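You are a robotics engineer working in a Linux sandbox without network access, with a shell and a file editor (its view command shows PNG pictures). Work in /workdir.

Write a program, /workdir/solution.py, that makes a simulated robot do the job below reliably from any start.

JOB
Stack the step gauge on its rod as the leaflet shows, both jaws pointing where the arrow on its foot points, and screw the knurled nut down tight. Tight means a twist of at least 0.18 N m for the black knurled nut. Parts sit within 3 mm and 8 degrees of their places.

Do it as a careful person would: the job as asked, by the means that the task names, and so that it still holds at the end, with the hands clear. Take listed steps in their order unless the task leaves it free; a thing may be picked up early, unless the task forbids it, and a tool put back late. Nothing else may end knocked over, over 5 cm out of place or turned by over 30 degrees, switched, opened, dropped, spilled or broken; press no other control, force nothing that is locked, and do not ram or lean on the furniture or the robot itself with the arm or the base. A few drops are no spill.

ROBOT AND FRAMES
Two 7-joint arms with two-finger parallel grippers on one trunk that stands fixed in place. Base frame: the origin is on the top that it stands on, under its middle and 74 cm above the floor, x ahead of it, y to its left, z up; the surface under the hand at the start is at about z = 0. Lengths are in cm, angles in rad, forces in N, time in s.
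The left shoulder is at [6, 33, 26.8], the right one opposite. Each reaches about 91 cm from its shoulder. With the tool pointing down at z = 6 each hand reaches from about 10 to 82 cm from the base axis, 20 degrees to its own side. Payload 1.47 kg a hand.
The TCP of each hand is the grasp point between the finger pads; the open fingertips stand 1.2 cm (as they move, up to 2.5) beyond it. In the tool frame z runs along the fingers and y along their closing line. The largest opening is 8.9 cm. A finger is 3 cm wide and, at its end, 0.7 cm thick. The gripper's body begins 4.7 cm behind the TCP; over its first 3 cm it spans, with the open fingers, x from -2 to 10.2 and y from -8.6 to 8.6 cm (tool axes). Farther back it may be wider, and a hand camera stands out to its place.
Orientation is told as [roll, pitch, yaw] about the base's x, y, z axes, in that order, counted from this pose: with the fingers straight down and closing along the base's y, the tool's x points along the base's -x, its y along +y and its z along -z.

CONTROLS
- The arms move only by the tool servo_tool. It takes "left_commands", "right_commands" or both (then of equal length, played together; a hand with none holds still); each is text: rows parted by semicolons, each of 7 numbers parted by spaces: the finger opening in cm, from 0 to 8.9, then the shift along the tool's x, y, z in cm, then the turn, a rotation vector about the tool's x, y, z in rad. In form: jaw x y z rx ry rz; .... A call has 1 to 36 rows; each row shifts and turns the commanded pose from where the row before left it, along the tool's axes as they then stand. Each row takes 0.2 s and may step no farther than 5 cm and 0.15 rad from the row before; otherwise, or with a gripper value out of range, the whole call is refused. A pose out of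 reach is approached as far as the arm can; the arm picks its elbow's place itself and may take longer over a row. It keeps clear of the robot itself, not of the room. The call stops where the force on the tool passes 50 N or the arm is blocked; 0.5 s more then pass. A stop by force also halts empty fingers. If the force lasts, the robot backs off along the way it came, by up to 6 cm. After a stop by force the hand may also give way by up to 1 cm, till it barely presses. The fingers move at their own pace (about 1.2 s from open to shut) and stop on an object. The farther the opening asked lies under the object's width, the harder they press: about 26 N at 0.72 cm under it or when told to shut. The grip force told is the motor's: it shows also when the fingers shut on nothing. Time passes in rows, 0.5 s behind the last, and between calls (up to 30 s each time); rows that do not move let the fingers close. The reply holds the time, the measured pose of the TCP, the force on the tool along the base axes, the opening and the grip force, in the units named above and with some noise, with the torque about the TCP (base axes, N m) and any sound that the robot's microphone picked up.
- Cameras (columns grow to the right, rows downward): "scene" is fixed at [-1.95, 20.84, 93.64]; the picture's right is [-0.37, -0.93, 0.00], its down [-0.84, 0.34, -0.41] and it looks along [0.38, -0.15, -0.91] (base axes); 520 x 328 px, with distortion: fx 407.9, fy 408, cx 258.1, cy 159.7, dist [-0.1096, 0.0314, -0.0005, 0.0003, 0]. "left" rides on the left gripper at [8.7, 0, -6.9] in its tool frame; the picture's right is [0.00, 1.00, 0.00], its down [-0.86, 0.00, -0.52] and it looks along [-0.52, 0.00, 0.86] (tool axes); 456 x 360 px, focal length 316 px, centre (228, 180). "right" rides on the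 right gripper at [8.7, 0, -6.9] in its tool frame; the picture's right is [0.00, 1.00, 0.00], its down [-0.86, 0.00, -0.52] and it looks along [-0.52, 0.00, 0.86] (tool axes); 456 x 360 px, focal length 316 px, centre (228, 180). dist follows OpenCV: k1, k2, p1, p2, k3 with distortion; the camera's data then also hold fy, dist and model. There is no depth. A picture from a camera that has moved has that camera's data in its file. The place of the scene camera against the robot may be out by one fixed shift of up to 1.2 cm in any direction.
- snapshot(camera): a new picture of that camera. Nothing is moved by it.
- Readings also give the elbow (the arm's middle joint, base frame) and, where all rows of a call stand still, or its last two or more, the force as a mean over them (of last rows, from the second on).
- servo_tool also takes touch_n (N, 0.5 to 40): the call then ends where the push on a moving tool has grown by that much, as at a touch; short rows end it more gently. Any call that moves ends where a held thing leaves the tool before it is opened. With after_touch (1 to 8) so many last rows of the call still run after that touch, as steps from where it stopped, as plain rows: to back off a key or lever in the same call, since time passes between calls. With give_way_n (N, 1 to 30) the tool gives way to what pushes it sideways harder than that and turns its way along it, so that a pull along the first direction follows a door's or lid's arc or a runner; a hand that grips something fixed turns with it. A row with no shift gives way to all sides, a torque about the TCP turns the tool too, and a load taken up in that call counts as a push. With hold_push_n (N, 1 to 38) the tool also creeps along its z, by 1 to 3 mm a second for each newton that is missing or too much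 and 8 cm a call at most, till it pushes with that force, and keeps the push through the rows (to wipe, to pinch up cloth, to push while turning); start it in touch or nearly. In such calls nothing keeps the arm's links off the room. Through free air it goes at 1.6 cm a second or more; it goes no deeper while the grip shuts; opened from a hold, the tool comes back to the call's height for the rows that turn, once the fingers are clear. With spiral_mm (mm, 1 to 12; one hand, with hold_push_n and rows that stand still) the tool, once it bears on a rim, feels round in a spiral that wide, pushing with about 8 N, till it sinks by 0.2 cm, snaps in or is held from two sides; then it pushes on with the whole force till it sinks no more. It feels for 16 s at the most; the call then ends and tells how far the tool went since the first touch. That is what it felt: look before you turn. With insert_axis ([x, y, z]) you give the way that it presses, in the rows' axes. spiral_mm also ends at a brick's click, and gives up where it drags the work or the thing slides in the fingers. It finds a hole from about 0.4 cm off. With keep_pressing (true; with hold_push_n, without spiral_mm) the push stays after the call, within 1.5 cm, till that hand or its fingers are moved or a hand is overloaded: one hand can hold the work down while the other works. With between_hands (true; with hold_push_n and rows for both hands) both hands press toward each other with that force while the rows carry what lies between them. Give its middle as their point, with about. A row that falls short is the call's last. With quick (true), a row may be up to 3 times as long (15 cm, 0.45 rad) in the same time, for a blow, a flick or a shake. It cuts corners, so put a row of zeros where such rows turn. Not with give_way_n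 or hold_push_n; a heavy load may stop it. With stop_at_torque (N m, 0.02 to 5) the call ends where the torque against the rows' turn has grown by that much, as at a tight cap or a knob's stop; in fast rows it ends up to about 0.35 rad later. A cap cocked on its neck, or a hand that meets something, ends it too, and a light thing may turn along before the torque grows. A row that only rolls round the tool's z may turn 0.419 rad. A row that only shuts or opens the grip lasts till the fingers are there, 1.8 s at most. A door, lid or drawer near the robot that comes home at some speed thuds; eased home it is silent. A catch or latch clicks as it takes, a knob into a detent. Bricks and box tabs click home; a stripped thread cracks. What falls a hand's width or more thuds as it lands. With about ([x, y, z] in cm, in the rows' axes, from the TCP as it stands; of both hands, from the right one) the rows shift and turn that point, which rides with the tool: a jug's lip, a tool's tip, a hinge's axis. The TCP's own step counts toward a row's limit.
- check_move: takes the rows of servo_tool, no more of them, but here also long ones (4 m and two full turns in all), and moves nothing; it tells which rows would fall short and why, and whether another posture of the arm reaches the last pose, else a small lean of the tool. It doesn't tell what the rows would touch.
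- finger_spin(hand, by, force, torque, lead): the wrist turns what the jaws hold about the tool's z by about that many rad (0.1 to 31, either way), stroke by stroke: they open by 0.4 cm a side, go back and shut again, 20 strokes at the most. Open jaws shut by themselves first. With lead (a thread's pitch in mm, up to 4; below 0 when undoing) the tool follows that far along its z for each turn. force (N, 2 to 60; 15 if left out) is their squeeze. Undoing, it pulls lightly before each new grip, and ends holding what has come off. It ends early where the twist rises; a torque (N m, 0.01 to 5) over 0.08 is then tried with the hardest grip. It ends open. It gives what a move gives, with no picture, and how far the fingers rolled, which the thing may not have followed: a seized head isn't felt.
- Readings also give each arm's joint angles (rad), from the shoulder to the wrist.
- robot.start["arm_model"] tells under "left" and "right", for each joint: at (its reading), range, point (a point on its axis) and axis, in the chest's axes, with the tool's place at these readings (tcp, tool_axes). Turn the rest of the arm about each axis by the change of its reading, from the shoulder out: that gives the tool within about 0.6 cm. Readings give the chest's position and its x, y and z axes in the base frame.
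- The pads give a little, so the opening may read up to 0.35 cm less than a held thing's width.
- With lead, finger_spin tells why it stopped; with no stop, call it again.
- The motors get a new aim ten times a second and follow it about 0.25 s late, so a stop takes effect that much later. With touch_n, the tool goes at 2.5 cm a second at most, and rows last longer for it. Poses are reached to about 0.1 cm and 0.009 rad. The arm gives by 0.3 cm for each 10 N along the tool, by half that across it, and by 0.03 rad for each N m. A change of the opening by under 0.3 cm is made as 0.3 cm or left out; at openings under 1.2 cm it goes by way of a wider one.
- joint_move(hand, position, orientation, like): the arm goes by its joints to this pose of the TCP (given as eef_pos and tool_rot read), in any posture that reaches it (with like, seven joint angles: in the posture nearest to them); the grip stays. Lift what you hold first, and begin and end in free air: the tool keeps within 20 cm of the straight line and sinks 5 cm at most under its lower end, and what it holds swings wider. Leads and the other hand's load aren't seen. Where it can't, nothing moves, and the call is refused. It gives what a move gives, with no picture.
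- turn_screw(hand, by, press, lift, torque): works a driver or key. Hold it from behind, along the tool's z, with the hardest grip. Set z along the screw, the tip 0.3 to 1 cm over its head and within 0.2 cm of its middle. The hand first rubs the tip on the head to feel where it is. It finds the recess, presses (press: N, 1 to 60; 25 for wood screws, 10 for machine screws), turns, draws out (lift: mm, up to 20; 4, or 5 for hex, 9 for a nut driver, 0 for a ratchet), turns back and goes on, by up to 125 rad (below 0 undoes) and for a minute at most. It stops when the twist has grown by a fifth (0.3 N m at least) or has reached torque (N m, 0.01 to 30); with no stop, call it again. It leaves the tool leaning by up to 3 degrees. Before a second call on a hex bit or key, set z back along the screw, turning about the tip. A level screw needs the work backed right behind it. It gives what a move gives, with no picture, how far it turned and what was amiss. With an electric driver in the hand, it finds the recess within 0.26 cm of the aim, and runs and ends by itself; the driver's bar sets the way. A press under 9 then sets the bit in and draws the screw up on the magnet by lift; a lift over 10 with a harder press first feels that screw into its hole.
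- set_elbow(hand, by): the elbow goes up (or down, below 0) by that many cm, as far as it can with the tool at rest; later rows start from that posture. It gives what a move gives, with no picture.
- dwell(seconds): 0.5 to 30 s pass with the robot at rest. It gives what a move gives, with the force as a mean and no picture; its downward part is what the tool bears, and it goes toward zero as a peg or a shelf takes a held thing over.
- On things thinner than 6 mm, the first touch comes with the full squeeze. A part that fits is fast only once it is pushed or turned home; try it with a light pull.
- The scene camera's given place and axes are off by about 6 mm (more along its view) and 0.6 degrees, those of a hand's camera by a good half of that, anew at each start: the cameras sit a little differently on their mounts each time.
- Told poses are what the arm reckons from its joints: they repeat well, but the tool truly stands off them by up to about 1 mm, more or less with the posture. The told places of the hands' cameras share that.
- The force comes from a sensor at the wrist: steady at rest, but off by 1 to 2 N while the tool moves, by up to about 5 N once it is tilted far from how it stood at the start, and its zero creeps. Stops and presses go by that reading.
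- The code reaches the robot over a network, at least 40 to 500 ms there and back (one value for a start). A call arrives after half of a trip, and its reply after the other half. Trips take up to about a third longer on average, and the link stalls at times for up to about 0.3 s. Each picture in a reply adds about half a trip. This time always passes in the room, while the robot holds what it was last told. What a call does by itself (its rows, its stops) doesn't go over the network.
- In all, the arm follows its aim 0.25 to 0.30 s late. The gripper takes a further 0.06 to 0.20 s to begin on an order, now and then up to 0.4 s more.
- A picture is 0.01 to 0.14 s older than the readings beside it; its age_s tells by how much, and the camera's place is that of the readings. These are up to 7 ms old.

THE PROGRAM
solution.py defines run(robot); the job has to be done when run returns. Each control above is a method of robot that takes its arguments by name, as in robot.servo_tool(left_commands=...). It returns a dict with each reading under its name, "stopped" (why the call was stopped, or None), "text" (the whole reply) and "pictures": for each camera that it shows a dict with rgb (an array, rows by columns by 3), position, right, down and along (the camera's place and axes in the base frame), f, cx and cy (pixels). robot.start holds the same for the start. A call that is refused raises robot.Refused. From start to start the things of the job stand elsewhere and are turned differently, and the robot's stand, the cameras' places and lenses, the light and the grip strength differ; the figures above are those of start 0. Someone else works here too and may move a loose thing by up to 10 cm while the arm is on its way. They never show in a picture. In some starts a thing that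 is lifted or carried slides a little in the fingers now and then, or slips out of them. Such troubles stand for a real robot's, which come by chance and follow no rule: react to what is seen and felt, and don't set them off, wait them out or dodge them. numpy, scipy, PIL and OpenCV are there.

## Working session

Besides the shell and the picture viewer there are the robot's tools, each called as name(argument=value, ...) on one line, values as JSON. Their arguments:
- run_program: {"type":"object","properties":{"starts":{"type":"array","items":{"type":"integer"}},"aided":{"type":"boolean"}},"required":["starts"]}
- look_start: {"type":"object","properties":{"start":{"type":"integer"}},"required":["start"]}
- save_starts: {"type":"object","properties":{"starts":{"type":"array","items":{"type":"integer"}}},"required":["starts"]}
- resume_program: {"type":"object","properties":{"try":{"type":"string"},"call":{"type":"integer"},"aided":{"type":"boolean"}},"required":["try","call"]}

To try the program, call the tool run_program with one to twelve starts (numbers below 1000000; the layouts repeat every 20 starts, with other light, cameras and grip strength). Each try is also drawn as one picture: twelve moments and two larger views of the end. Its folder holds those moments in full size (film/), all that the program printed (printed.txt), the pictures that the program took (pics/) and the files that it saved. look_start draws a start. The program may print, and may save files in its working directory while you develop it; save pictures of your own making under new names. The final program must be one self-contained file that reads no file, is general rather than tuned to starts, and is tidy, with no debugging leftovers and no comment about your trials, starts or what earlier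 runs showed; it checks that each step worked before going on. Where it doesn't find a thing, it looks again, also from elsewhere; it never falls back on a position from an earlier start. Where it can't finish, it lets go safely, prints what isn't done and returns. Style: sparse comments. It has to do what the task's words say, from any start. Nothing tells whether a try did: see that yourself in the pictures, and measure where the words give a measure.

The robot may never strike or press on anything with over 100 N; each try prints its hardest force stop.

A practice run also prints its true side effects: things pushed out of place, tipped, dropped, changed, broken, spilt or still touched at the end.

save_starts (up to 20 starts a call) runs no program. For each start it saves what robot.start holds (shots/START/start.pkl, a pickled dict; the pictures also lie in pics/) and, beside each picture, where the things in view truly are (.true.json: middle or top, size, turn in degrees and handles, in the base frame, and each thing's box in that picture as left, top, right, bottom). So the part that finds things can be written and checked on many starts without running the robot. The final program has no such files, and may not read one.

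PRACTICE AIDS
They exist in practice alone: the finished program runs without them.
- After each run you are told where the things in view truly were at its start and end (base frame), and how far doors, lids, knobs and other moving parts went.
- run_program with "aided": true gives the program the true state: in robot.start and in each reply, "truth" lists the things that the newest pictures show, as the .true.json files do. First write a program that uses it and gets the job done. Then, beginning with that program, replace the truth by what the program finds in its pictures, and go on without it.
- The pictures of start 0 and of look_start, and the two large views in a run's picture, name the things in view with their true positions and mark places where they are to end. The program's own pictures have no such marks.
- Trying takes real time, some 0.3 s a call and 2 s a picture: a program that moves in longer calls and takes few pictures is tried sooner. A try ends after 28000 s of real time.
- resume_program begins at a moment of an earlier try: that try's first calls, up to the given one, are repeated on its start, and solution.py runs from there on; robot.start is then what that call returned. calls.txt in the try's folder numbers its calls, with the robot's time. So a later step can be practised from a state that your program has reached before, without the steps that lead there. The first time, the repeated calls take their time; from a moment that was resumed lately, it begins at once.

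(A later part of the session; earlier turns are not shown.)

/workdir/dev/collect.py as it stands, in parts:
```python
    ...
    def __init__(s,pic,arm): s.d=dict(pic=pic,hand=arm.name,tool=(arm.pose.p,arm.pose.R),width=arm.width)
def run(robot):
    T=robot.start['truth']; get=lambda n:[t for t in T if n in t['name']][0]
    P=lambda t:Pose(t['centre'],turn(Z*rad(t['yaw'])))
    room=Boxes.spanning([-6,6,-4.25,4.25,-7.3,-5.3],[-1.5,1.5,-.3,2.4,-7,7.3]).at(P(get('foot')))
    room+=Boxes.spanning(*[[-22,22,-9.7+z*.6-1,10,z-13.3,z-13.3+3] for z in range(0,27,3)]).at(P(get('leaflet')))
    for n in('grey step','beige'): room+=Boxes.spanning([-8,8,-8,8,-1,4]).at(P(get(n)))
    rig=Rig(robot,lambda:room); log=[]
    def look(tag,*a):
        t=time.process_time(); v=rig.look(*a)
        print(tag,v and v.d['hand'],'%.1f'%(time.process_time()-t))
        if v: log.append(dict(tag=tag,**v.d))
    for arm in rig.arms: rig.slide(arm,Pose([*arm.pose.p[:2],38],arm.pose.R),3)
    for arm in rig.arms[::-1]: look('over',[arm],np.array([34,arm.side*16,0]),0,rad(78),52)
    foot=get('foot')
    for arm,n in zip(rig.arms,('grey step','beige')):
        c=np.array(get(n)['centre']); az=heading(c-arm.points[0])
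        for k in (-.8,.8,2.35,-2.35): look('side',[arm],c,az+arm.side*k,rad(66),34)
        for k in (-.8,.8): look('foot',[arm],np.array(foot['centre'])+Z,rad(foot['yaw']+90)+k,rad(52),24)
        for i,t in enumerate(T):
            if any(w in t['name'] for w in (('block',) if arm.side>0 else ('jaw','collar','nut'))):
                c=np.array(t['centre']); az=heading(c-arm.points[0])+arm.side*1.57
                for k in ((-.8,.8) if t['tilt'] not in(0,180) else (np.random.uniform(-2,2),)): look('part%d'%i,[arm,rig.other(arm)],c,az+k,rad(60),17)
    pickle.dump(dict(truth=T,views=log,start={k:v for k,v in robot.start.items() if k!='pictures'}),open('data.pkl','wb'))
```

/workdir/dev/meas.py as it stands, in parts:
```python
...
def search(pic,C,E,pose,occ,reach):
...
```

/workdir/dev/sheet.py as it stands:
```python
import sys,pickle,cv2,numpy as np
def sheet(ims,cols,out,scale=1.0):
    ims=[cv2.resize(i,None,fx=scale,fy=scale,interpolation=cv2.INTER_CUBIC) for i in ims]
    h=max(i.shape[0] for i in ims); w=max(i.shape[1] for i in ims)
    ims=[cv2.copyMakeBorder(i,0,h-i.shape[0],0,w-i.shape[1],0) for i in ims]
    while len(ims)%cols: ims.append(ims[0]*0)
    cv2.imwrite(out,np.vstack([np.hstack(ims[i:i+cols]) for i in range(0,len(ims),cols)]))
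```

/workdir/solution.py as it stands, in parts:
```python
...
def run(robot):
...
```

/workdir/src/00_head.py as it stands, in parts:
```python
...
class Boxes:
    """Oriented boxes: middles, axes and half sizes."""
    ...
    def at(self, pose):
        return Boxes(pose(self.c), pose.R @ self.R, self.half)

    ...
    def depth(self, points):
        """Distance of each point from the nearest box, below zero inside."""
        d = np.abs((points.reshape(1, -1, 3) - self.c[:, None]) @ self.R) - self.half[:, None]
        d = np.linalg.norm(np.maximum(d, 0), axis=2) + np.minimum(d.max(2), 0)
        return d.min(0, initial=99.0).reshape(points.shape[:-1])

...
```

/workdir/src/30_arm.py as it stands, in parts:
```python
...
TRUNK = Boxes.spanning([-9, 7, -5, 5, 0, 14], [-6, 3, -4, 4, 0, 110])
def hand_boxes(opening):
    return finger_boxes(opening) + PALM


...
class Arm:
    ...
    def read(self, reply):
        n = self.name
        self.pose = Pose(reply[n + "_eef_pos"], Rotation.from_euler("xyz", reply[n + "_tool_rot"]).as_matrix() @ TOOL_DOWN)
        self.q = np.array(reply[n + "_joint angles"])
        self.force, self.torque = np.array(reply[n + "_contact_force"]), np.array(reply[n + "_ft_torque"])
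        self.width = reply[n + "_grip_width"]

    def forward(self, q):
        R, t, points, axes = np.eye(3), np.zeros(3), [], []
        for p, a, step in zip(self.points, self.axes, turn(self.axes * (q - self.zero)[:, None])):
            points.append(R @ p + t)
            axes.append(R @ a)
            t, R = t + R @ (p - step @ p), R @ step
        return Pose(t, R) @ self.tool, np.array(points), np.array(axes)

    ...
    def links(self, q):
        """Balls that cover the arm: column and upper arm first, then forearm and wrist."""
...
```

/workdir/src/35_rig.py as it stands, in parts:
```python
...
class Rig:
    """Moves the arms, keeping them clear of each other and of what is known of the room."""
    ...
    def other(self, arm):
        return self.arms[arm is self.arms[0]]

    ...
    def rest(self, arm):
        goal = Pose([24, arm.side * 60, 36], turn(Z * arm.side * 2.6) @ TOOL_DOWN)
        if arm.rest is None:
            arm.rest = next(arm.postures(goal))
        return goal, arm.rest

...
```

View /workdir/v/a.png

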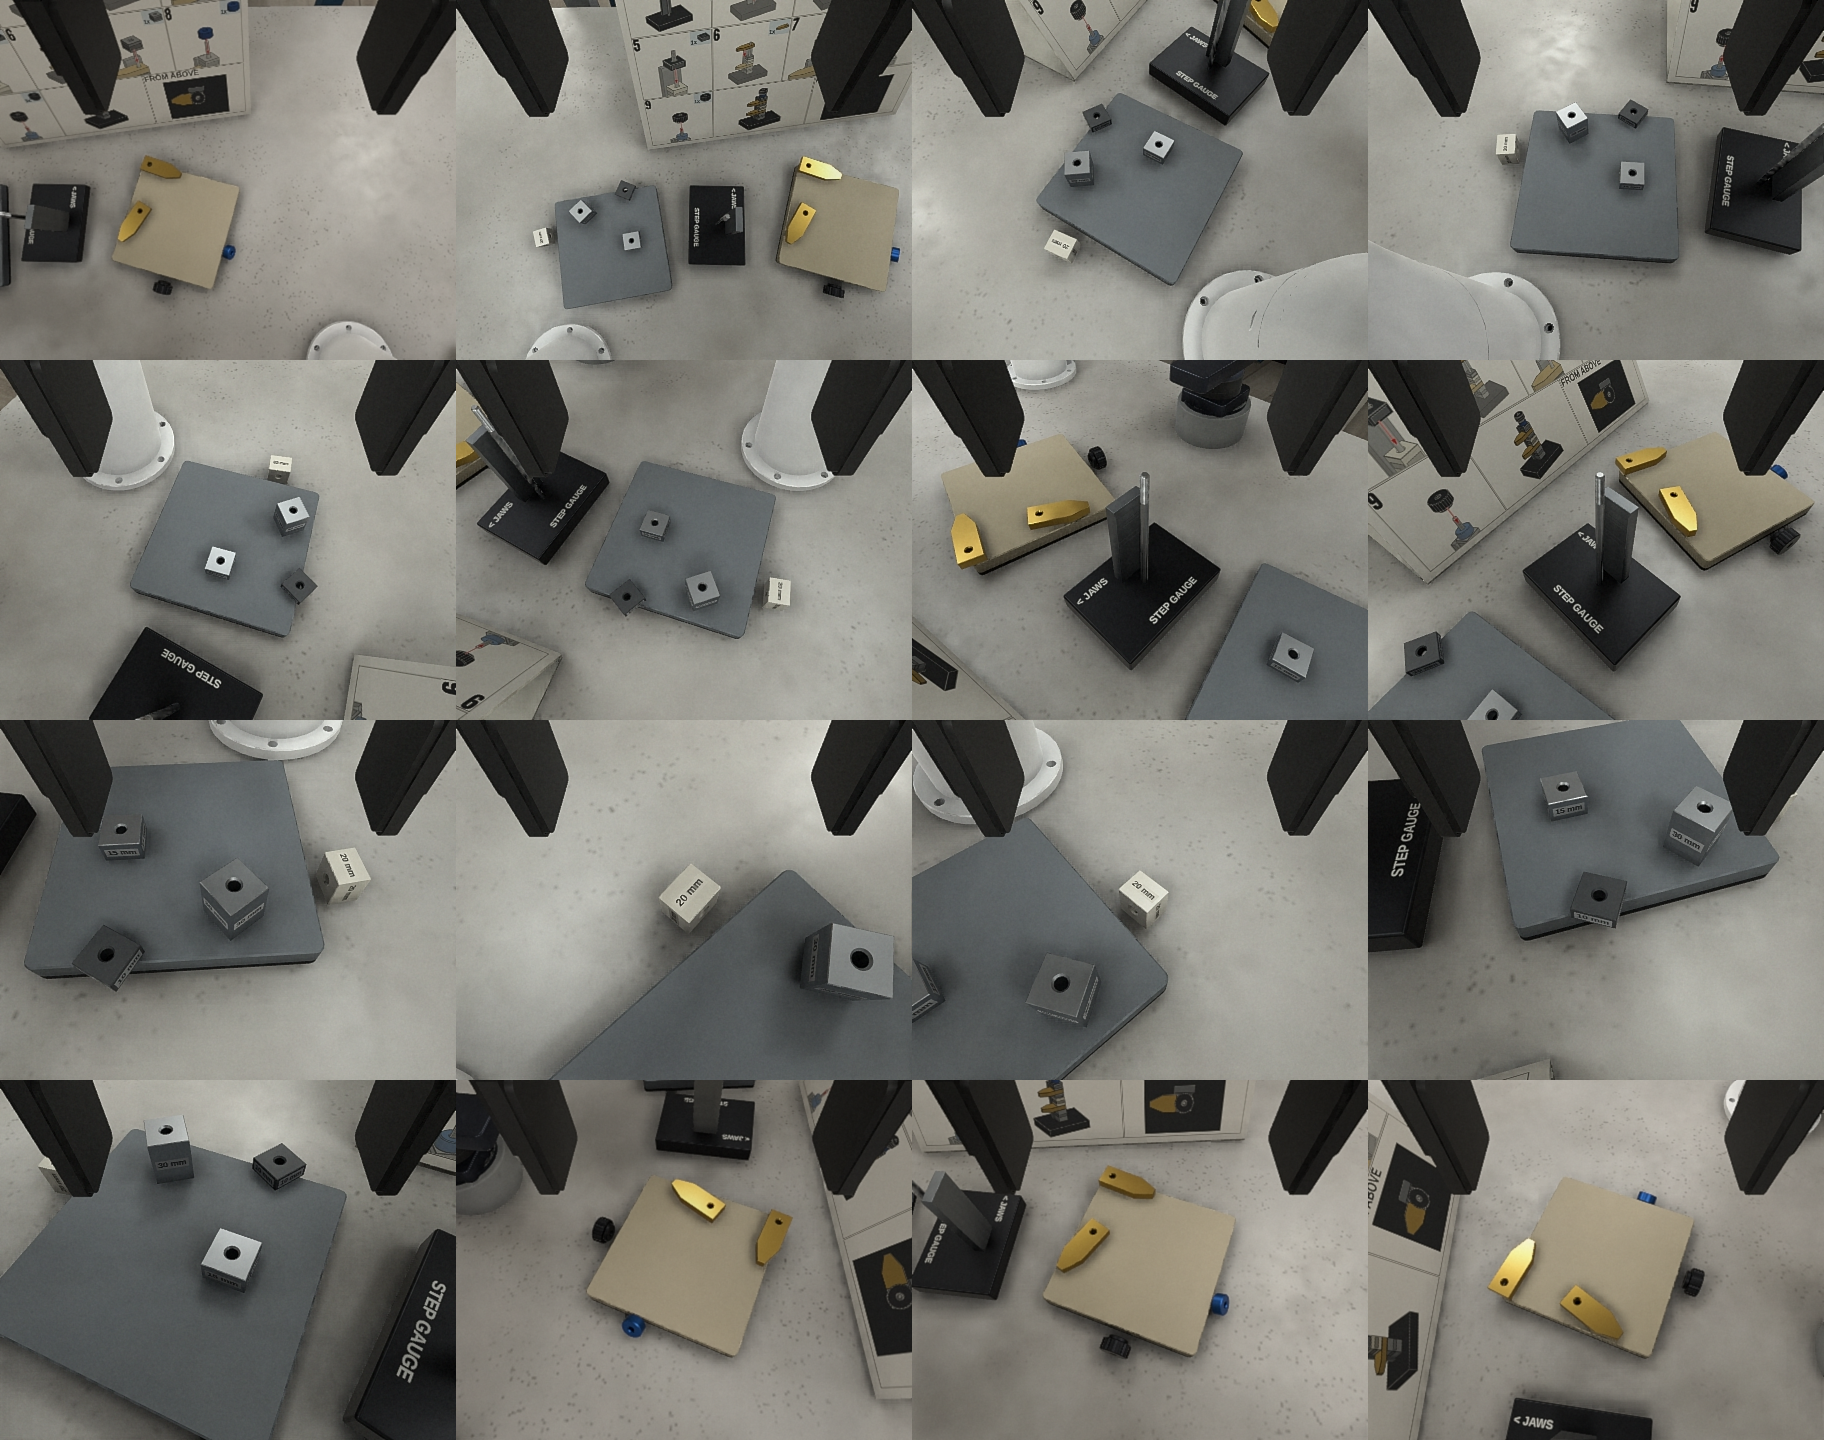

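```bash
cd /workdir; cat > dev/spy.py <<'EOF'
import pickle as _pk, time as _tm, builtins as _bi, traceback as _tb
_logf=open('log.txt','w',buffering=1)
def _log(*a): _bi.print(*a,file=_logf)
np.set_printoptions(precision=3,suppress=True,linewidth=220)
class Spy:
    def __init__(s,r): s.r=r; s.n=0; s.Refused=r.Refused; s.start=r.start; s.last=r.start
    def __getattr__(s,name):
        f=getattr(s.r,name)
        def g(**k):
            h=k.get('hand') or k.get('camera') or ('left' if 'left_commands' in k else 'right')
            try: r=f(**k)
            except s.r.Refused as e:
                _log('  REFUSED',name,h,e,{a:np.round(b,3).tolist() for a,b in k.items() if a in('position','like')},'from',s.last[h+'_joint angles']); raise
            s.n+=1
            if name=='snapshot': _log('  #%d snapshot %s'%(s.n,h))
            elif 'time_s' in r:
                s.last=r
                _log('  #%d %.0fs %s %s'%(s.n,r['time_s'],name[:5],h[0]),r[h+'_eef_pos'],r[h+'_tool_rot'],'F',r[h+'_contact_force'],'T',r[h+'_ft_torque'],'w',r[h+'_grip_width'],r[h+'_grasp_force'],r['stopped'] or '',
                     {a:b for a,b in r.items() if not a.startswith(('left_','right_','chest','left joints','right joints')) and a not in('time_s','stopped','text','pictures','truth')} or '',
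                     ('dq %.2f'%np.abs(np.array(k['like'])-r[h+'_joint angles']).max()) if 'like' in k else '')
            s.truth=r.get('truth')
            return r
        return g
EOF
sed -i 's/^def run(robot):/def run(robot):\n    robot=Spy(robot); print=_log/' dev/collect.py; cat src/00_head.py src/30_arm.py src/35_rig.py dev/spy.py dev/collect.py > solution.py
```

```text
(no output)
```

run_program(starts=[103,104,105,106,107,108,109,110,111,112,114,118], aided=true)

```text
start 103: the program ran to its end; ended at 122 s after 57 calls; force stops 0; side effects: none; picture: runs/006_start103/film.png
truly, at the start (base frame, cm): step gauge foot middle [34.2, -1.0, 7.3], turned -171.0 degrees; tall steel stacking block middle [42.8, 16.1, 1.2], turned 98.0 degrees; measuring jaw middle [41.9, -30.1, 1.3], turned 36.0 degrees; white ceramic stacking block middle [23.4, 18.1, 2.8], turned -148.0 degrees; grey carbide stacking block middle [34.4, 32.8, 0.5], turned 97.0 degrees; measuring jaw middle [31.2, -15.1, 2.3], turned -64.0 degrees; short steel stacking block middle [32.2, 21.4, 2.6], turned 41.0 degrees; blue thrust collar middle [24.6, -18.6, 2.3], turned 102.0 degrees; black knurled nut middle [32.7, -21.8, 2.6], turned 175.0 degrees; grey step gauge board middle [30.9, 21.9, 0.9], turned -83.0 degrees; step gauge leaflet middle [55.1, -2.9, 13.3], turned -93.0 degrees; beige step gauge board middle [32.5, -22.4, 0.9], turned -84.0 degrees
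truly, at the end (base frame, cm): step gauge foot middle [34.2, -1.0, 7.3], turned -171.0 degrees; tall steel stacking block middle [42.8, 16.1, 1.2], turned 98.0 degrees; measuring jaw middle [41.9, -30.1, 1.3], turned 36.0 degrees; white ceramic stacking block middle [23.4, 18.1, 2.8], turned -148.0 degrees; grey carbide stacking block middle [34.4, 32.8, 0.5], turned 97.0 degrees; measuring jaw middle [31.2, -15.1, 2.3], turned -64.0 degrees; short steel stacking block middle [32.2, 21.4, 2.6], turned 41.0 degrees; blue thrust collar middle [24.6, -18.6, 2.3], turned 102.0 degrees; black knurled nut middle [32.7, -21.8, 2.6], turned 175.0 degrees; beige step gauge board middle [32.5, -22.4, 0.9], turned -84.0 degrees; step gauge leaflet middle [55.1, -2.9, 13.3], turned -93.0 degrees; grey step gauge board middle [30.9, 21.9, 0.9], turned -83.0 degrees

start 104: the program ran to its end; ended at 106 s after 60 calls; force stops 0; side effects: none; picture: runs/006_start104/film.png
truly, at the start (base frame, cm): step gauge foot middle [23.5, 9.0, 7.3], turned -82.0 degrees; tall steel stacking block middle [28.9, 41.2, 1.2], turned -158.0 degrees; measuring jaw middle [34.5, -0.9, 2.3], turned -6.0 degrees; white ceramic stacking block middle [26.7, 18.9, 2.8], turned -24.0 degrees; grey carbide stacking block middle [31.2, 17.8, 0.5], turned 102.0 degrees; measuring jaw middle [39.8, -16.9, 1.8], turned 156.0 degrees; short steel stacking block middle [23.6, 31.9, 2.5], turned 79.0 degrees; blue thrust collar middle [21.0, -1.9, 1.1], turned -117.0 degrees; black knurled nut middle [27.5, -15.0, 2.6], turned -109.0 degrees; step gauge leaflet middle [55.4, 10.7, 13.3], turned -90.0 degrees; grey step gauge board middle [30.9, 29.0, 0.9], turned -67.0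 degrees; beige step gauge board middle [30.5, -8.7, 0.9], turned -90.0 degrees
truly, at the end (base frame, cm): step gauge foot middle [23.5, 9.0, 7.3], turned -82.0 degrees; tall steel stacking block middle [28.9, 41.2, 1.2], turned -158.0 degrees; measuring jaw middle [34.5, -0.9, 2.3], turned -6.0 degrees; white ceramic stacking block middle [26.7, 18.9, 2.8], turned -24.0 degrees; grey carbide stacking block middle [31.2, 17.8, 0.5], turned 102.0 degrees; measuring jaw middle [39.8, -16.9, 1.8], turned 156.0 degrees; short steel stacking block middle [23.6, 31.9, 2.5], turned 79.0 degrees; blue thrust collar middle [21.0, -1.9, 1.1], turned -117.0 degrees; black knurled nut middle [27.5, -15.0, 2.6], turned -109.0 degrees; beige step gauge board middle [30.5, -8.7, 0.9], turned -90.0 degrees; step gauge leaflet middle [55.4, 10.7, 13.3], turned -90.0 degrees

start 105: the program ran to its end; ended at 88 s after 51 calls; force stops 0; side effects: none; picture: runs/006_start105/film.png
truly, at the start (base frame, cm): step gauge foot middle [26.1, 4.4, 7.3], turned 124.0 degrees; tall steel stacking block middle [27.1, 26.3, 3.3], turned -26.0 degrees; measuring jaw middle [34.2, -26.6, 2.3], turned 70.0 degrees; white ceramic stacking block middle [25.8, 31.3, 2.8], turned 155.0 degrees; grey carbide stacking block middle [33.8, 28.1, 2.3], turned -8.0 degrees; measuring jaw middle [28.7, -11.5, 2.3], turned 146.0 degrees; short steel stacking block middle [39.4, 32.5, 2.6], turned 31.0 degrees; blue thrust collar middle [24.7, -22.3, 1.1], turned 86.0 degrees; black knurled nut middle [40.9, -25.1, 2.6], turned -57.0 degrees; beige step gauge board middle [35.1, -18.7, 0.9], turned -102.0 degrees; grey step gauge board middle [32.2, 26.6, 0.9],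 turned -84.0 degrees; step gauge leaflet middle [59.2, 7.9, 13.3], turned -94.0 degrees
truly, at the end (base frame, cm): step gauge foot middle [26.1, 4.4, 7.3], turned 124.0 degrees; tall steel stacking block middle [27.1, 26.3, 3.3], turned -26.0 degrees; measuring jaw middle [34.2, -26.6, 2.3], turned 70.0 degrees; white ceramic stacking block middle [25.8, 31.3, 2.8], turned 155.0 degrees; grey carbide stacking block middle [33.8, 28.1, 2.3], turned -8.0 degrees; measuring jaw middle [28.7, -11.5, 2.3], turned 146.0 degrees; short steel stacking block middle [39.4, 32.5, 2.6], turned 31.0 degrees; blue thrust collar middle [24.7, -22.3, 1.1], turned 86.0 degrees; black knurled nut middle [40.9, -25.1, 2.6], turned -57.0 degrees; beige step gauge board middle [35.1, -18.7, 0.9], turned -102.0 degrees; step gauge leaflet middle [59.2, 7.9, 13.3], turned -94.0 degrees

start 106: the program ran to its end; ended at 101 s after 56 calls; force stops 0; side effects: none; picture: runs/006_start106/film.png
truly, at the start (base frame, cm): step gauge foot middle [31.6, 7.2, 7.3], turned 25.0 degrees; tall steel stacking block middle [30.9, 23.0, 3.3], turned -165.0 degrees; measuring jaw middle [38.1, -8.1, 2.3], turned 148.0 degrees; white ceramic stacking block middle [18.7, 36.2, 1.2], turned 99.0 degrees; grey carbide stacking block middle [29.5, 28.8, 2.3], turned -23.0 degrees; measuring jaw middle [47.0, -7.8, 0.5], turned -94.0 degrees; short steel stacking block middle [36.6, 28.9, 2.6], turned 72.0 degrees; blue thrust collar middle [43.9, -17.8, 2.3], turned -83.0 degrees; black knurled nut middle [28.4, -20.0, 2.6], turned 75.0 degrees; step gauge leaflet middle [51.7, 19.3, 13.3], turned -93.0 degrees; beige step gauge board middle [36.0, -11.9, 0.9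], turned -90.0 degrees; grey step gauge board middle [29.3, 30.3, 0.9], turned -86.0 degrees
truly, at the end (base frame, cm): step gauge foot middle [31.6, 7.2, 7.3], turned 25.0 degrees; tall steel stacking block middle [30.9, 23.0, 3.3], turned -165.0 degrees; measuring jaw middle [38.1, -8.1, 2.3], turned 148.0 degrees; grey carbide stacking block middle [29.5, 28.8, 2.3], turned -23.0 degrees; measuring jaw middle [47.0, -7.8, 0.5], turned -94.0 degrees; short steel stacking block middle [36.6, 28.9, 2.6], turned 72.0 degrees; blue thrust collar middle [43.9, -17.8, 2.3], turned -83.0 degrees; black knurled nut middle [28.4, -20.0, 2.6], turned 75.0 degrees; beige step gauge board middle [36.0, -11.9, 0.9], turned -90.0 degrees

start 107: the program ran to its end; ended at 132 s after 70 calls; force stops 0; side effects: none; picture: runs/006_start107/film.png
truly, at the start (base frame, cm): step gauge foot middle [21.2, 2.8, 7.3], turned -111.0 degrees; tall steel stacking block middle [29.0, 29.5, 3.3], turned -167.0 degrees; measuring jaw middle [36.4, -22.5, 1.5], turned 110.0 degrees; grey carbide stacking block middle [27.0, 16.0, 1.2], turned -111.0 degrees; measuring jaw middle [24.2, -24.4, 0.5], turned -175.0 degrees; short steel stacking block middle [38.4, 27.6, 0.8], turned 113.0 degrees; blue thrust collar middle [27.0, -13.8, 2.3], turned 116.0 degrees; black knurled nut middle [32.7, -11.3, 2.6], turned -101.0 degrees; step gauge leaflet middle [50.1, 10.2, 13.3], turned -89.0 degrees; beige step gauge board middle [26.8, -15.0, 0.9], turned -86.0 degrees; grey step gauge board middle [27.4, 25.1, 0.9], turned -87.0 degrees
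truly, at the end (base frame, cm): step gauge foot middle [21.2, 2.8, 7.3], turned -111.0 degrees; tall steel stacking block middle [29.0, 29.5, 3.3], turned -167.0 degrees; measuring jaw middle [36.4, -22.5, 1.5], turned 110.0 degrees; measuring jaw middle [24.2, -24.4, 0.5], turned -175.0 degrees; short steel stacking block middle [38.4, 27.6, 0.8], turned 113.0 degrees; blue thrust collar middle [27.0, -13.8, 2.3], turned 116.0 degrees; black knurled nut middle [32.7, -11.3, 2.6], turned -101.0 degrees; beige step gauge board middle [26.8, -15.0, 0.9], turned -86.0 degrees; step gauge leaflet middle [50.1, 10.2, 13.3], turned -89.0 degrees; grey step gauge board middle [27.4, 25.1, 0.9], turned -87.0 degrees

start 108: the program ran to its end; ended at 138 s after 84 calls; force stops 0; side effects: none; picture: runs/006_start108/film.png
truly, at the start (base frame, cm): step gauge foot middle [29.4, 2.1, 7.3], turned -132.0 degrees; tall steel stacking block middle [29.7, 28.2, 3.3], turned 13.0 degrees; measuring jaw middle [30.3, -24.1, 2.3], turned -144.0 degrees; white ceramic stacking block middle [21.3, 18.3, 1.9], turned -120.0 degrees; grey carbide stacking block middle [32.0, 34.4, 2.3], turned -57.0 degrees; measuring jaw middle [19.7, -19.1, 1.9], turned 173.0 degrees; short steel stacking block middle [39.6, 23.6, 1.2], turned 62.0 degrees; blue thrust collar middle [29.3, -14.2, 2.3], turned 33.0 degrees; black knurled nut middle [19.0, -25.3, 1.3], turned 87.0 degrees; step gauge leaflet middle [52.1, -3.9, 13.3], turned -97.0 degrees; beige step gauge board middle [28.8, -17.9, 0.9], turned -94.0 degrees; grey step gauge board middle [29.0, 26.7, 0.9], turned -77.0 degrees
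truly, at the end (base frame, cm): step gauge foot middle [29.4, 2.1, 7.3], turned -132.0 degrees; tall steel stacking block middle [29.7, 28.2, 3.3], turned 13.0 degrees; measuring jaw middle [30.3, -24.1, 2.3], turned -144.0 degrees; white ceramic stacking block middle [16.2, 22.9, 1.2], turned 119.0 degrees; grey carbide stacking block middle [32.0, 34.4, 2.3], turned -57.0 degrees; measuring jaw middle [19.7, -19.1, 1.9], turned 173.0 degrees; short steel stacking block middle [39.6, 23.6, 1.2], turned 62.0 degrees; blue thrust collar middle [29.3, -14.2, 2.3], turned 33.0 degrees; black knurled nut middle [19.0, -25.3, 1.3], turned 87.0 degrees; beige step gauge board middle [28.8, -17.9, 0.9], turned -94.0 degrees; step gauge leaflet middle [52.1, -3.9, 13.3], turned -97.0 degrees

start 109: the program ran to its end; ended at 129 s after 57 calls; force stops 0; side effects: none; picture: runs/006_start109/film.png
truly, at the start (base frame, cm): step gauge foot middle [30.3, 9.1, 7.3], turned -97.0 degrees; tall steel stacking block middle [39.8, 30.2, 1.2], turned 7.0 degrees; measuring jaw middle [40.2, -16.3, 2.3], turned 74.0 degrees; white ceramic stacking block middle [26.5, 20.6, 2.8], turned 35.0 degrees; grey carbide stacking block middle [33.1, 26.4, 2.3], turned -66.0 degrees; measuring jaw middle [35.9, -9.1, 2.3], turned -87.0 degrees; short steel stacking block middle [35.6, 19.1, 2.6], turned 143.0 degrees; blue thrust collar middle [24.4, -10.5, 1.1], turned 79.0 degrees; black knurled nut middle [28.2, -1.4, 1.4], turned 167.0 degrees; grey step gauge board middle [30.0, 26.6, 0.9], turned -86.0 degrees; step gauge leaflet middle [56.3, 5.8, 13.3], turned -95.0 degrees; beige step gauge board middle [32.8, -12.1, 0.9], turned -98.0 degrees
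truly, at the end (base frame, cm): step gauge foot middle [30.3, 9.1, 7.3], turned -97.0 degrees; tall steel stacking block middle [39.8, 30.2, 1.2], turned 7.0 degrees; white ceramic stacking block middle [26.5, 20.6, 2.8], turned 35.0 degrees; grey carbide stacking block middle [33.1, 26.4, 2.3], turned -66.0 degrees; measuring jaw middle [35.9, -9.1, 2.3], turned -87.0 degrees; short steel stacking block middle [35.6, 19.1, 2.6], turned 143.0 degrees; blue thrust collar middle [24.4, -10.5, 1.1], turned 79.0 degrees; black knurled nut middle [28.2, -1.4, 1.4], turned 167.0 degrees; beige step gauge board middle [32.8, -12.1, 0.9], turned -98.0 degrees; step gauge leaflet middle [56.3, 5.8, 13.3], turned -95.0 degrees; grey step gauge board middle [30.0, 26.6, 0.9], turned -86.0 degrees

start 110: the program ran to its end; ended at 113 s after 68 calls; force stops 0; side effects: none; picture: runs/006_start110/film.png
truly, at the start (base frame, cm): step gauge foot middle [35.0, 9.7, 7.3], turned -162.0 degrees; tall steel stacking block middle [33.2, 32.6, 3.3], turned -30.0 degrees; measuring jaw middle [41.8, -14.2, 1.8], turned 116.0 degrees; white ceramic stacking block middle [24.0, 39.0, 1.2], turned -18.0 degrees; grey carbide stacking block middle [20.5, 29.6, 1.2], turned -96.0 degrees; measuring jaw middle [31.1, -7.8, 2.3], turned -162.0 degrees; short steel stacking block middle [40.1, 32.9, 1.2], turned 16.0 degrees; blue thrust collar middle [29.9, -21.1, 2.3], turned -73.0 degrees; black knurled nut middle [22.8, -19.9, 1.4], turned 159.0 degrees; step gauge leaflet middle [56.8, 1.9, 13.3], turned -93.0 degrees; beige step gauge board middle [32.3, -13.9, 0.9], turned -111.0 degrees; grey step gauge board middle [29.0, 27.6, 0.9], turned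 -97.0 degrees
truly, at the end (base frame, cm): step gauge foot middle [35.0, 9.7, 7.3], turned -162.0 degrees; tall steel stacking block middle [33.2, 32.6, 3.3], turned -30.0 degrees; measuring jaw middle [41.8, -14.2, 1.8], turned 116.0 degrees; white ceramic stacking block middle [24.0, 39.0, 1.2], turned -18.0 degrees; grey carbide stacking block middle [20.5, 29.6, 1.2], turned -96.0 degrees; measuring jaw middle [31.1, -7.8, 2.3], turned -162.0 degrees; short steel stacking block middle [40.4, 27.0, 1.2], turned 90.0 degrees; blue thrust collar middle [29.9, -21.1, 2.3], turned -73.0 degrees; black knurled nut middle [22.8, -19.9, 1.4], turned 159.0 degrees; beige step gauge board middle [32.3, -13.9, 0.9], turned -111.0 degrees; step gauge leaflet middle [56.8, 1.9, 13.3], turned -93.0 degrees

start 111: the program ran to its end; ended at 121 s after 80 calls; force stops 0; side effects: none; picture: runs/006_start111/film.png
truly, at the start (base frame, cm): step gauge foot middle [25.3, 2.9, 7.3], turned -105.0 degrees; tall steel stacking block middle [17.3, 30.3, 1.2], turned 100.0 degrees; measuring jaw middle [31.7, -14.4, 2.3], turned 12.0 degrees; white ceramic stacking block middle [33.7, 37.7, 1.2], turned -8.0 degrees; grey carbide stacking block middle [33.6, 30.2, 2.3], turned 38.0 degrees; measuring jaw middle [21.6, -18.9, 2.3], turned -179.0 degrees; short steel stacking block middle [23.7, 25.0, 2.5], turned 108.0 degrees; blue thrust collar middle [31.9, -21.4, 2.3], turned 106.0 degrees; black knurled nut middle [22.3, -28.9, 1.2], turned 171.0 degrees; step gauge leaflet middle [52.9, 2.1, 13.3], turned -92.0 degrees; grey step gauge board middle [29.6, 26.2, 0.9], turned -79.0 degrees; beige step gauge board middle [29.3, -18.5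, 0.9], turned -80.0 degrees
truly, at the end (base frame, cm): step gauge foot middle [25.3, 2.9, 7.3], turned -105.0 degrees; tall steel stacking block middle [17.3, 30.3, 1.2], turned 100.0 degrees; measuring jaw middle [31.7, -14.4, 2.3], turned 12.0 degrees; white ceramic stacking block middle [33.7, 37.7, 1.2], turned -8.0 degrees; grey carbide stacking block middle [33.6, 30.2, 2.3], turned 38.0 degrees; measuring jaw middle [21.6, -18.9, 2.3], turned -179.0 degrees; short steel stacking block middle [23.7, 25.0, 2.5], turned 108.0 degrees; blue thrust collar middle [31.9, -21.4, 2.3], turned 106.0 degrees; black knurled nut middle [22.3, -28.9, 1.2], turned 171.0 degrees; beige step gauge board middle [29.3, -18.5, 0.9], turned -80.0 degrees; step gauge leaflet middle [52.9, 2.1, 13.3], turned -92.0 degrees

start 112: the program ran to its end; ended at 100 s after 56 calls; force stops 0; side effects: none; picture: runs/006_start112/film.png
truly, at the start (base frame, cm): step gauge foot middle [27.1, -7.1, 7.3], turned 173.0 degrees; tall steel stacking block middle [19.5, 15.8, 3.3], turned 166.0 degrees; measuring jaw middle [32.7, -17.1, 2.3], turned -124.0 degrees; white ceramic stacking block middle [30.6, 4.5, 1.0], turned -177.0 degrees; grey carbide stacking block middle [34.9, 9.0, 1.3], turned 21.0 degrees; measuring jaw middle [24.9, -24.6, 2.3], turned -107.0 degrees; short steel stacking block middle [35.0, 19.6, 1.2], turned 116.0 degrees; blue thrust collar middle [31.2, -33.6, 1.1], turned -171.0 degrees; black knurled nut middle [35.6, -23.1, 2.6], turned 42.0 degrees; step gauge leaflet middle [53.8, -16.6, 13.3], turned -91.0 degrees; beige step gauge board middle [31.5, -24.8, 0.9], turned -80.0 degrees; grey step gauge board middle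 [25.6, 16.8, 0.9], turned -82.0 degrees
truly, at the end (base frame, cm): step gauge foot middle [27.1, -7.1, 7.3], turned 173.0 degrees; tall steel stacking block middle [19.5, 15.8, 3.3], turned 166.0 degrees; measuring jaw middle [32.7, -17.1, 2.3], turned -124.0 degrees; white ceramic stacking block middle [30.6, 4.5, 1.0], turned -177.0 degrees; grey carbide stacking block middle [34.9, 9.0, 1.3], turned 21.0 degrees; measuring jaw middle [24.9, -24.6, 2.3], turned -107.0 degrees; short steel stacking block middle [35.0, 19.6, 1.2], turned 116.0 degrees; blue thrust collar middle [31.2, -33.6, 1.1], turned -171.0 degrees; black knurled nut middle [35.6, -23.1, 2.6], turned 42.0 degrees; beige step gauge board middle [31.5, -24.8, 0.9], turned -80.0 degrees; step gauge leaflet middle [53.8, -16.6, 13.3], turned -91.0 degrees; grey step gauge board middle [25.6, 16.8, 0.9], turned -82.0 degrees

start 114: the program ran to its end; ended at 182 s after 116 calls; force stops 0; side effects: none; picture: runs/006_start114/film.png
truly, at the start (base frame, cm): step gauge foot middle [23.6, -12.5, 7.3], turned 6.0 degrees; measuring jaw middle [31.7, -24.3, 2.1], turned 14.0 degrees; white ceramic stacking block middle [20.6, -4.0, 1.2], turned -26.0 degrees; grey carbide stacking block middle [23.5, 7.5, 2.3], turned -167.0 degrees; measuring jaw middle [19.3, -26.2, 2.3], turned -15.0 degrees; short steel stacking block middle [15.2, -0.1, 1.2], turned 168.0 degrees; blue thrust collar middle [22.7, -35.8, 2.3], turned 19.0 degrees; step gauge leaflet middle [47.9, -10.6, 13.3], turned -87.0 degrees; beige step gauge board middle [24.5, -30.0, 0.9], turned -74.0 degrees; grey step gauge board middle [23.8, 6.4, 0.9], turned -120.0 degrees
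truly, at the end (base frame, cm): step gauge foot middle [23.6, -12.5, 7.3], turned 6.0 degrees; tall steel stacking block middle [29.0, 12.1, 3.3], turned -43.0 degrees; measuring jaw middle [31.7, -24.3, 2.1], turned 14.0 degrees; white ceramic stacking block middle [20.6, -4.0, 1.2], turned -26.0 degrees; grey carbide stacking block middle [23.5, 7.5, 2.3], turned -167.0 degrees; measuring jaw middle [19.3, -26.2, 2.3], turned -15.0 degrees; short steel stacking block middle [15.2, -0.1, 1.2], turned 168.0 degrees; blue thrust collar middle [22.7, -35.8, 2.3], turned 19.0 degrees; black knurled nut middle [18.4, -37.0, 2.6], turned -65.0 degrees; beige step gauge board middle [24.5, -30.0, 0.9], turned -74.0 degrees; step gauge leaflet middle [47.9, -10.6, 13.3], turned -87.0 degrees; grey step gauge board middle [23.8, 6.4, 0.9], turned -120.0 degrees

start 118: the program ran to its end; ended at 118 s after 62 calls; force stops 0; side effects: none; picture: runs/006_start118/film.png
truly, at the start (base frame, cm): step gauge foot middle [29.2, 10.0, 7.3], turned -88.0 degrees; tall steel stacking block middle [36.9, 18.5, 1.2], turned 173.0 degrees; measuring jaw middle [40.1, -12.1, 2.3], turned -109.0 degrees; white ceramic stacking block middle [27.5, 18.9, 1.2], turned 172.0 degrees; grey carbide stacking block middle [43.6, 27.0, 1.2], turned 68.0 degrees; measuring jaw middle [32.6, -4.2, 2.3], turned -122.0 degrees; short steel stacking block middle [35.8, 39.8, 1.2], turned -24.0 degrees; blue thrust collar middle [37.2, -24.8, 0.5], turned 139.0 degrees; black knurled nut middle [33.6, -19.6, 2.6], turned -108.0 degrees; grey step gauge board middle [33.6, 29.4, 0.9], turned -91.0 degrees; step gauge leaflet middle [58.3, 11.3, 13.3], turned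 -92.0 degrees; beige step gauge board middle [35.0, -13.0, 0.9], turned -109.0 degrees
truly, at the end (base frame, cm): step gauge foot middle [29.2, 10.0, 7.3], turned -88.0 degrees; tall steel stacking block middle [36.9, 18.5, 1.2], turned 173.0 degrees; measuring jaw middle [40.1, -12.1, 2.3], turned -109.0 degrees; white ceramic stacking block middle [27.5, 18.9, 1.2], turned 172.0 degrees; measuring jaw middle [32.6, -4.2, 2.3], turned -122.0 degrees; short steel stacking block middle [35.8, 39.8, 1.2], turned -24.0 degrees; blue thrust collar middle [37.2, -24.8, 0.5], turned 139.0 degrees; black knurled nut middle [33.6, -19.6, 2.6], turned -108.0 degrees; beige step gauge board middle [35.0, -13.0, 0.9], turned -109.0 degrees; step gauge leaflet middle [58.3, 11.3, 13.3], turned -92.0 degrees
```

```bash
cd /workdir; grep -h REFUSED runs/006*/log.txt | cut -c1-260 | head -20; grep -c REFUSED runs/006*/log.txt | tr '\n' ' '; grep -h None runs/006*/log.txt | head; grep -ho 'dq.*' runs/006*/log.txt | sort | tail -5; df -h . | tail -1
```

```text
  REFUSED joint_move right it found no way there; nothing moved {'position': [24.255, -24.382, 8.152], 'like': [-0.173, -0.981, 0.834, 3.072, 0.792, 1.046, 2.714]} from [0.351, -0.244, -0.026, 2.737, 0.01, 0.663, -2.386]
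  REFUSED joint_move right it found no way there; nothing moved {'position': [24.255, -24.382, 8.152], 'like': [-0.173, -0.981, 0.834, 3.072, 0.792, 1.046, 2.714]} from [0.354, -0.496, -0.028, 2.527, -0.002, 1.119, -2.372]
  REFUSED joint_move right it found no way there; nothing moved {'position': [24.255, -24.382, 8.152], 'like': [-0.173, -0.981, 0.834, 3.072, 0.792, 1.046, 2.714]} from [-0.286, -1.185, 0.517, 2.775, 0.473, 1.527, 2.719]
  REFUSED joint_move right it found no way there; nothing moved {'position': [24.255, -24.382, 8.152], 'like': [-0.173, -0.981, 0.834, 3.072, 0.792, 1.046, 2.714]} from [-0.284, -1.183, 0.517, 2.773, 0.469, 1.525, 2.719]
  REFUSED joint_move right it found no way there; nothing moved {'position': [24.255, -24.382, 8.152], 'like': [-0.173, -0.981, 0.834, 3.072, 0.792, 1.046, 2.714]} from [-0.325, -1.145, 0.438, 2.601, 0.393, 1.658, 2.719]
  REFUSED joint_move right it found no way there; nothing moved {'position': [24.255, -24.382, 8.152], 'like': [-0.173, -0.981, 0.834, 3.072, 0.792, 1.046, 2.714]} from [-0.325, -1.145, 0.438, 2.601, 0.393, 1.658, 2.719]
  REFUSED joint_move right it found no way there; nothing moved {'position': [24.255, -24.382, 8.152], 'like': [-0.173, -0.981, 0.834, 3.072, 0.792, 1.046, 2.714]} from [-0.325, -1.145, 0.438, 2.601, 0.393, 1.658, 2.719]
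  REFUSED joint_move right it found no way there; nothing moved {'position': [24.255, -24.382, 8.152], 'like': [-0.173, -0.981, 0.834, 3.072, 0.792, 1.046, 2.714]} from [-0.368, -1.047, 0.372, 2.339, 0.323, 1.82, 2.724]
  REFUSED joint_move right it found no way there; nothing moved {'position': [24.255, -24.382, 8.152], 'like': [-0.173, -0.981, 0.834, 3.072, 0.792, 1.046, 2.714]} from [-0.368, -1.047, 0.372, 2.339, 0.323, 1.82, 2.724]
  REFUSED joint_move right it found no way there; nothing moved {'position': [24.255, -24.382, 8.152], 'like': [-0.173, -0.981, 0.834, 3.072, 0.792, 1.046, 2.714]} from [-0.368, -1.047, 0.372, 2.339, 0.323, 1.82, 2.724]
  REFUSED joint_move right it found no way there; nothing moved {'position': [24.255, -24.382, 8.152], 'like': [-0.173, -0.981, 0.834, 3.072, 0.792, 1.046, 2.714]} from [-0.365, -1.131, 0.435, 2.534, 0.382, 1.709, 2.7]
  REFUSED joint_move right it found no way there; nothing moved {'position': [19.756, -19.084, 9.552], 'like': [-0.18, -1.541, 1.111, 3.015, 1.105, 1.615, 2.803]} from [0.845, -0.927, 0.002, 3.04, 0.014, 1.016, -0.723]
  REFUSED joint_move right it found no way there; nothing moved {'position': [19.756, -19.084, 9.552], 'like': [-0.18, -1.541, 1.111, 3.015, 1.105, 1.615, 2.803]} from [0.841, -1.014, 0.002, 2.812, 0.012, 1.328, -0.721]
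  REFUSED joint_move right it found no way there; nothing moved {'position': [19.756, -19.084, 22.0], 'like': [-0.36, -1.48, 0.681, 2.741, 0.691, 1.809, 2.763]} from [0.841, -1.014, 0.002, 2.812, 0.012, 1.328, -0.721]
  REFUSED joint_move right it found no way there; nothing moved {'position': [19.756, -19.084, 22.0], 'like': [-0.36, -1.48, 0.681, 2.741, 0.691, 1.809, 2.763]} from [0.841, -1.014, 0.002, 2.812, 0.012, 1.328, -0.721]
  REFUSED joint_move right it found no way there; nothing moved {'position': [19.756, -19.084, 9.552], 'like': [-0.18, -1.541, 1.111, 3.015, 1.105, 1.615, 2.803]} from [0.838, -0.988, 0.003, 2.632, 0.012, 1.485, -0.721]
  REFUSED joint_move right it found no way there; nothing moved {'position': [19.756, -19.084, 9.552], 'like': [-0.18, -1.541, 1.111, 3.015, 1.105, 1.615, 2.803]} from [-0.436, -1.4, 0.571, 2.569, 0.586, 1.899, 2.745]
  REFUSED joint_move right it found no way there; nothing moved {'position': [19.756, -19.084, 9.552], 'like': [-0.18, -1.541, 1.111, 3.015, 1.105, 1.615, 2.803]} from [-0.433, -1.398, 0.569, 2.569, 0.586, 1.895, 2.749]
  REFUSED joint_move right it found no way there; nothing moved {'position': [19.756, -19.084, 9.552], 'like': [-0.18, -1.541, 1.111, 3.015, 1.105, 1.615, 2.803]} from [-0.485, -1.246, 0.469, 2.313, 0.487, 2.004, 2.758]
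  REFUSED joint_move right it found no way there; nothing moved {'position': [19.756, -19.084, 9.552], 'like': [-0.18, -1.541, 1.111, 3.015, 1.105, 1.615, 2.803]} from [-0.485, -1.246, 0.469, 2.313, 0.487, 2.004, 2.758]
runs/006_start103/log.txt:0 runs/006_start104/log.txt:0 runs/006_start105/log.txt:0 runs/006_start106/log.txt:0 runs/006_start107/log.txt:11 runs/006_start108/log.txt:16 runs/006_start109/log.txt:0 runs/006_start110/log.txt:5 runs/006_start111/log.txt:11 runs/006_start112/log.txt:0 runs/006_start114/log.txt:33 runs/006_start118/log.txt:0 dq 0.21
dq 0.21
dq 0.21
dq 0.24
dq 0.25
/dev/vda        252G  1.8G   80G   3% /
```

```bash
cd /workdir; grep -h REFUSED runs/006*/log.txt | sed 's/.*like.: //; s/}.*//' | sort -u | awk '{print}' | head -30
```

```text
[-0.173, -0.981, 0.834, 3.072, 0.792, 1.046, 2.714]
[-0.18, -1.541, 1.111, 3.015, 1.105, 1.615, 2.803]
[-0.293, -1.315, 0.698, 3.078, 0.707, 1.359, -1.273]
[-0.36, -1.48, 0.681, 2.741, 0.691, 1.809, 2.763]
[1.219, 0.467, 0.178, 1.443, -0.093, 1.257, 2.714]
[1.222, 0.46, 0.186, 1.282, -0.091, 1.424, 2.709]
[1.226, 0.468, 0.187, 1.214, -0.092, 1.485, 2.708]
[1.227, 0.08, -0.009, 1.974, 0.08, 1.048, -1.086]
[1.304, 0.268, 0.004, 1.727, -0.084, 1.239, -0.677]
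[1.306, 0.242, 0.004, 1.574, -0.08, 1.418, -0.69]
[1.329, 0.214, 0.003, 1.787, -0.104, 1.214, -0.893]
[1.329, 0.218, 0.003, 1.799, -0.105, 1.198, -0.892]
[1.331, 0.187, 0.005, 1.594, -0.098, 1.434, -0.913]
[1.331, 0.188, 0.005, 1.649, -0.099, 1.377, -0.908]
[1.346, 0.156, 0.004, 1.868, -0.121, 1.168, -1.115]
[1.346, 0.161, 0.004, 1.879, -0.122, 1.152, -1.113]
[1.348, 0.123, 0.007, 1.681, -0.113, 1.388, -1.137]
[1.348, 0.126, 0.006, 1.734, -0.115, 1.332, -1.132]
[1.35, 0.649, -0.001, 1.15, -0.013, 1.356, 2.355]
[1.35, 0.68, -0.001, 0.928, -0.013, 1.547, 2.352]
[1.35, 0.713, -0.001, 0.815, -0.013, 1.628, 2.351]
```

```bash
cd /workdir; cat > dev/load.py <<'EOF'
import glob,pickle,time,sys,re
sys.path.insert(0,'/workdir/dev')
for f in sorted(glob.glob('/workdir/src/*.py')): exec(compile(open(f).read(),f,'exec'))
np.set_printoptions(precision=2,suppress=True,linewidth=200)
from sheet import sheet
EOF
cat > /tmp/t.py <<'EOF'
exec(open('/workdir/dev/load.py').read())
class R: start=pickle.load(open('shots/0/start.pkl','rb'))
rig=Rig(R,lambda:Boxes()); seen=set()
for a in rig.arms: print(rig.rest(a)[1],a.forward(a.rest)[1][3])
for f in glob.glob('runs/006*/log.txt'):
  for l in open(f):
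    if 'REFUSED' in l:
        h=l.split()[2]; q=np.array(eval(re.search(r"'like': (\[.*?\])",l)[1])); a=rig.arms[h=='right']; o=rig.other(a)
        if (h,tuple(q.round(1))) in seen: continue
        seen.add((h,tuple(q.round(1))))
        b,r=a.links(q); fb,fr=o.links(o.rest); T,P,_=a.forward(q); H=hand_boxes(8.9).at(T)
        print(f[9:17],h,q,T.p.round(),'elbow',P[3].round(),'trunk %.1f other %.1f hand-other %.1f hand-self %.1f wrist-self %.1f'%((TRUNK.depth(b)-r).min(),(np.linalg.norm(b[:,None]-fb,axis=2)-r[:,None]-fr).min(),(H.depth(fb)-fr).min(),(H.depth(b[:9])-r[:9]).min(),(np.linalg.norm(b[-5:, None] - b[:8], axis=2) - r[-5:, None] - r[:8]).min()))
EOF
python3 /tmp/t.py; grep -B1 -A1 REFUSED runs/006_start114/log.txt | cut -c1-200 | sed -n 1,4p
```

```text
[-0.98 -0.51 -0.    2.14 -0.    1.51 -1.52] [ 0.55 24.87 54.91]
[-0.98 -0.51  0.    2.14 -0.    1.51 -1.52] [  0.56 -24.84  54.92]
start114 left [ 1.33  0.22  0.    1.8  -0.1   1.2  -0.89] [ 20. -17.  21.] elbow [ 9. 22. 54.] trunk 3.3 other 6.8 hand-other 3.4 hand-self 36.3 wrist-self 30.8
start114 left [ 1.33  0.19  0.01  1.65 -0.1   1.38 -0.91] [ 20. -17.  28.] elbow [ 8. 23. 55.] trunk 3.3 other 6.6 hand-other 2.5 hand-self 35.8 wrist-self 32.5
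start114 left [ 1.31  0.24  0.    1.57 -0.08  1.42 -0.69] [ 21. -17.  28.] elbow [ 9. 21. 54.] trunk 3.9 other 7.3 hand-other 4.5 hand-self 36.4 wrist-self 33.4
start114 left [ 1.3   0.27  0.    1.73 -0.08  1.24 -0.68] [ 21. -17.  21.] elbow [ 9. 21. 54.] trunk 4.1 other 7.2 hand-other 3.9 hand-self 36.7 wrist-self 31.7
start114 left [ 1.35  0.16  0.    1.88 -0.12  1.15 -1.11] [ 19. -16.  21.] elbow [ 8. 23. 55.] trunk 2.9 other 7.0 hand-other 3.6 hand-self 35.0 wrist-self 29.8
start114 left [ 1.35  0.13  0.01  1.73 -0.12  1.33 -1.13] [ 19. -16.  28.] elbow [ 8. 24. 55.] trunk 3.1 other 6.4 hand-other 2.5 hand-self 34.4 wrist-self 31.6
start114 left [ 1.35  0.12  0.01  1.68 -0.11  1.39 -1.14] [ 19. -16.  30.] elbow [ 8. 24. 55.] trunk 3.2 other 6.5 hand-other 2.6 hand-self 34.2 wrist-self 32.2
start114 left [ 1.23  0.08 -0.01  1.97  0.08  1.05 -1.09] [ 22. -14.  22.] elbow [ 9. 26. 56.] trunk 6.5 other 12.9 hand-other 6.8 hand-self 35.1 wrist-self 28.6
start107 right [-0.17 -0.98  0.83  3.07  0.79  1.05  2.71] [ 24. -24.   8.] elbow [-15. -25.  46.] trunk 10.9 other 30.5 hand-other 45.1 hand-self 3.2 wrist-self 2.4
start111 right [-0.29 -1.31  0.7   3.08  0.71  1.36 -1.27] [ 23. -27.  12.] elbow [-19. -22.  38.] trunk 10.4 other 30.4 hand-other 46.3 hand-self 5.6 wrist-self 2.4
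start108 right [-0.18 -1.54  1.11  3.02  1.1   1.61  2.8 ] [ 20. -19.  10.] elbow [-22. -23.  30.] trunk 6.7 other 29.8 hand-other 38.7 hand-self 3.7 wrist-self 3.6
start108 right [-0.36 -1.48  0.68  2.74  0.69  1.81  2.76] [ 20. -19.  22.] elbow [-20. -20.  34.] trunk 5.6 other 25.8 hand-other 35.4 hand-self 4.1 wrist-self 12.4
start108 left [ 1.22  0.47  0.18  1.44 -0.09  1.26  2.71] [ 19. -25.  22.] elbow [11. 16. 51.] trunk 4.1 other 4.1 hand-other 2.7 hand-self 36.2 wrist-self 34.6
start108 left [ 1.22  0.46  0.19  1.28 -0.09  1.42  2.71] [ 19. -25.  28.] elbow [11. 16. 51.] trunk 4.0 other 3.9 hand-other 2.1 hand-self 34.5 wrist-self 35.9
start108 left [ 1.23  0.47  0.19  1.21 -0.09  1.49  2.71] [ 19. -25.  30.] elbow [11. 16. 51.] trunk 3.9 other 3.8 hand-other 2.2 hand-self 33.8 wrist-self 36.4
start110 right [ 1.35  0.65 -0.    1.15 -0.01  1.36  2.35] [20. 30. 22.] elbow [ 11. -12.  47.] trunk 2.8 other 4.1 hand-other 3.0 hand-self 38.3 wrist-self 36.9
start110 right [ 1.35  0.68 -0.    0.93 -0.01  1.55  2.35] [20. 30. 28.] elbow [ 11. -11.  46.] trunk 2.8 other 2.7 hand-other 3.0 hand-self 36.2 wrist-self 38.0
start110 right [ 1.35  0.71 -0.    0.81 -0.01  1.63  2.35] [20. 30. 30.] elbow [ 11. -10.  46.] trunk 2.8 other 2.2 hand-other 3.0 hand-self 35.3 wrist-self 38.4
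side left 0.0
  REFUSED joint_move left it found no way there; nothing moved {'position': [20.192, -16.585, 21.4], 'like': [1.329, 0.218, 0.003, 1.799, -0.105, 1.198, -0.892]} from [0.838, -0.436, 0.061, 2.452, -0.
  REFUSED joint_move left it found no way there; nothing moved {'position': [20.192, -16.585, 21.4], 'like': [1.329, 0.218, 0.003, 1.799, -0.105, 1.198, -0.892]} from [0.838, -0.436, 0.061, 2.452, -0.
  REFUSED joint_move left it found no way there; nothing moved {'position': [20.192, -16.585, 22.0], 'like': [1.329, 0.214, 0.003, 1.787, -0.104, 1.214, -0.893]} from [0.838, -0.436, 0.061, 2.452, -0.
```

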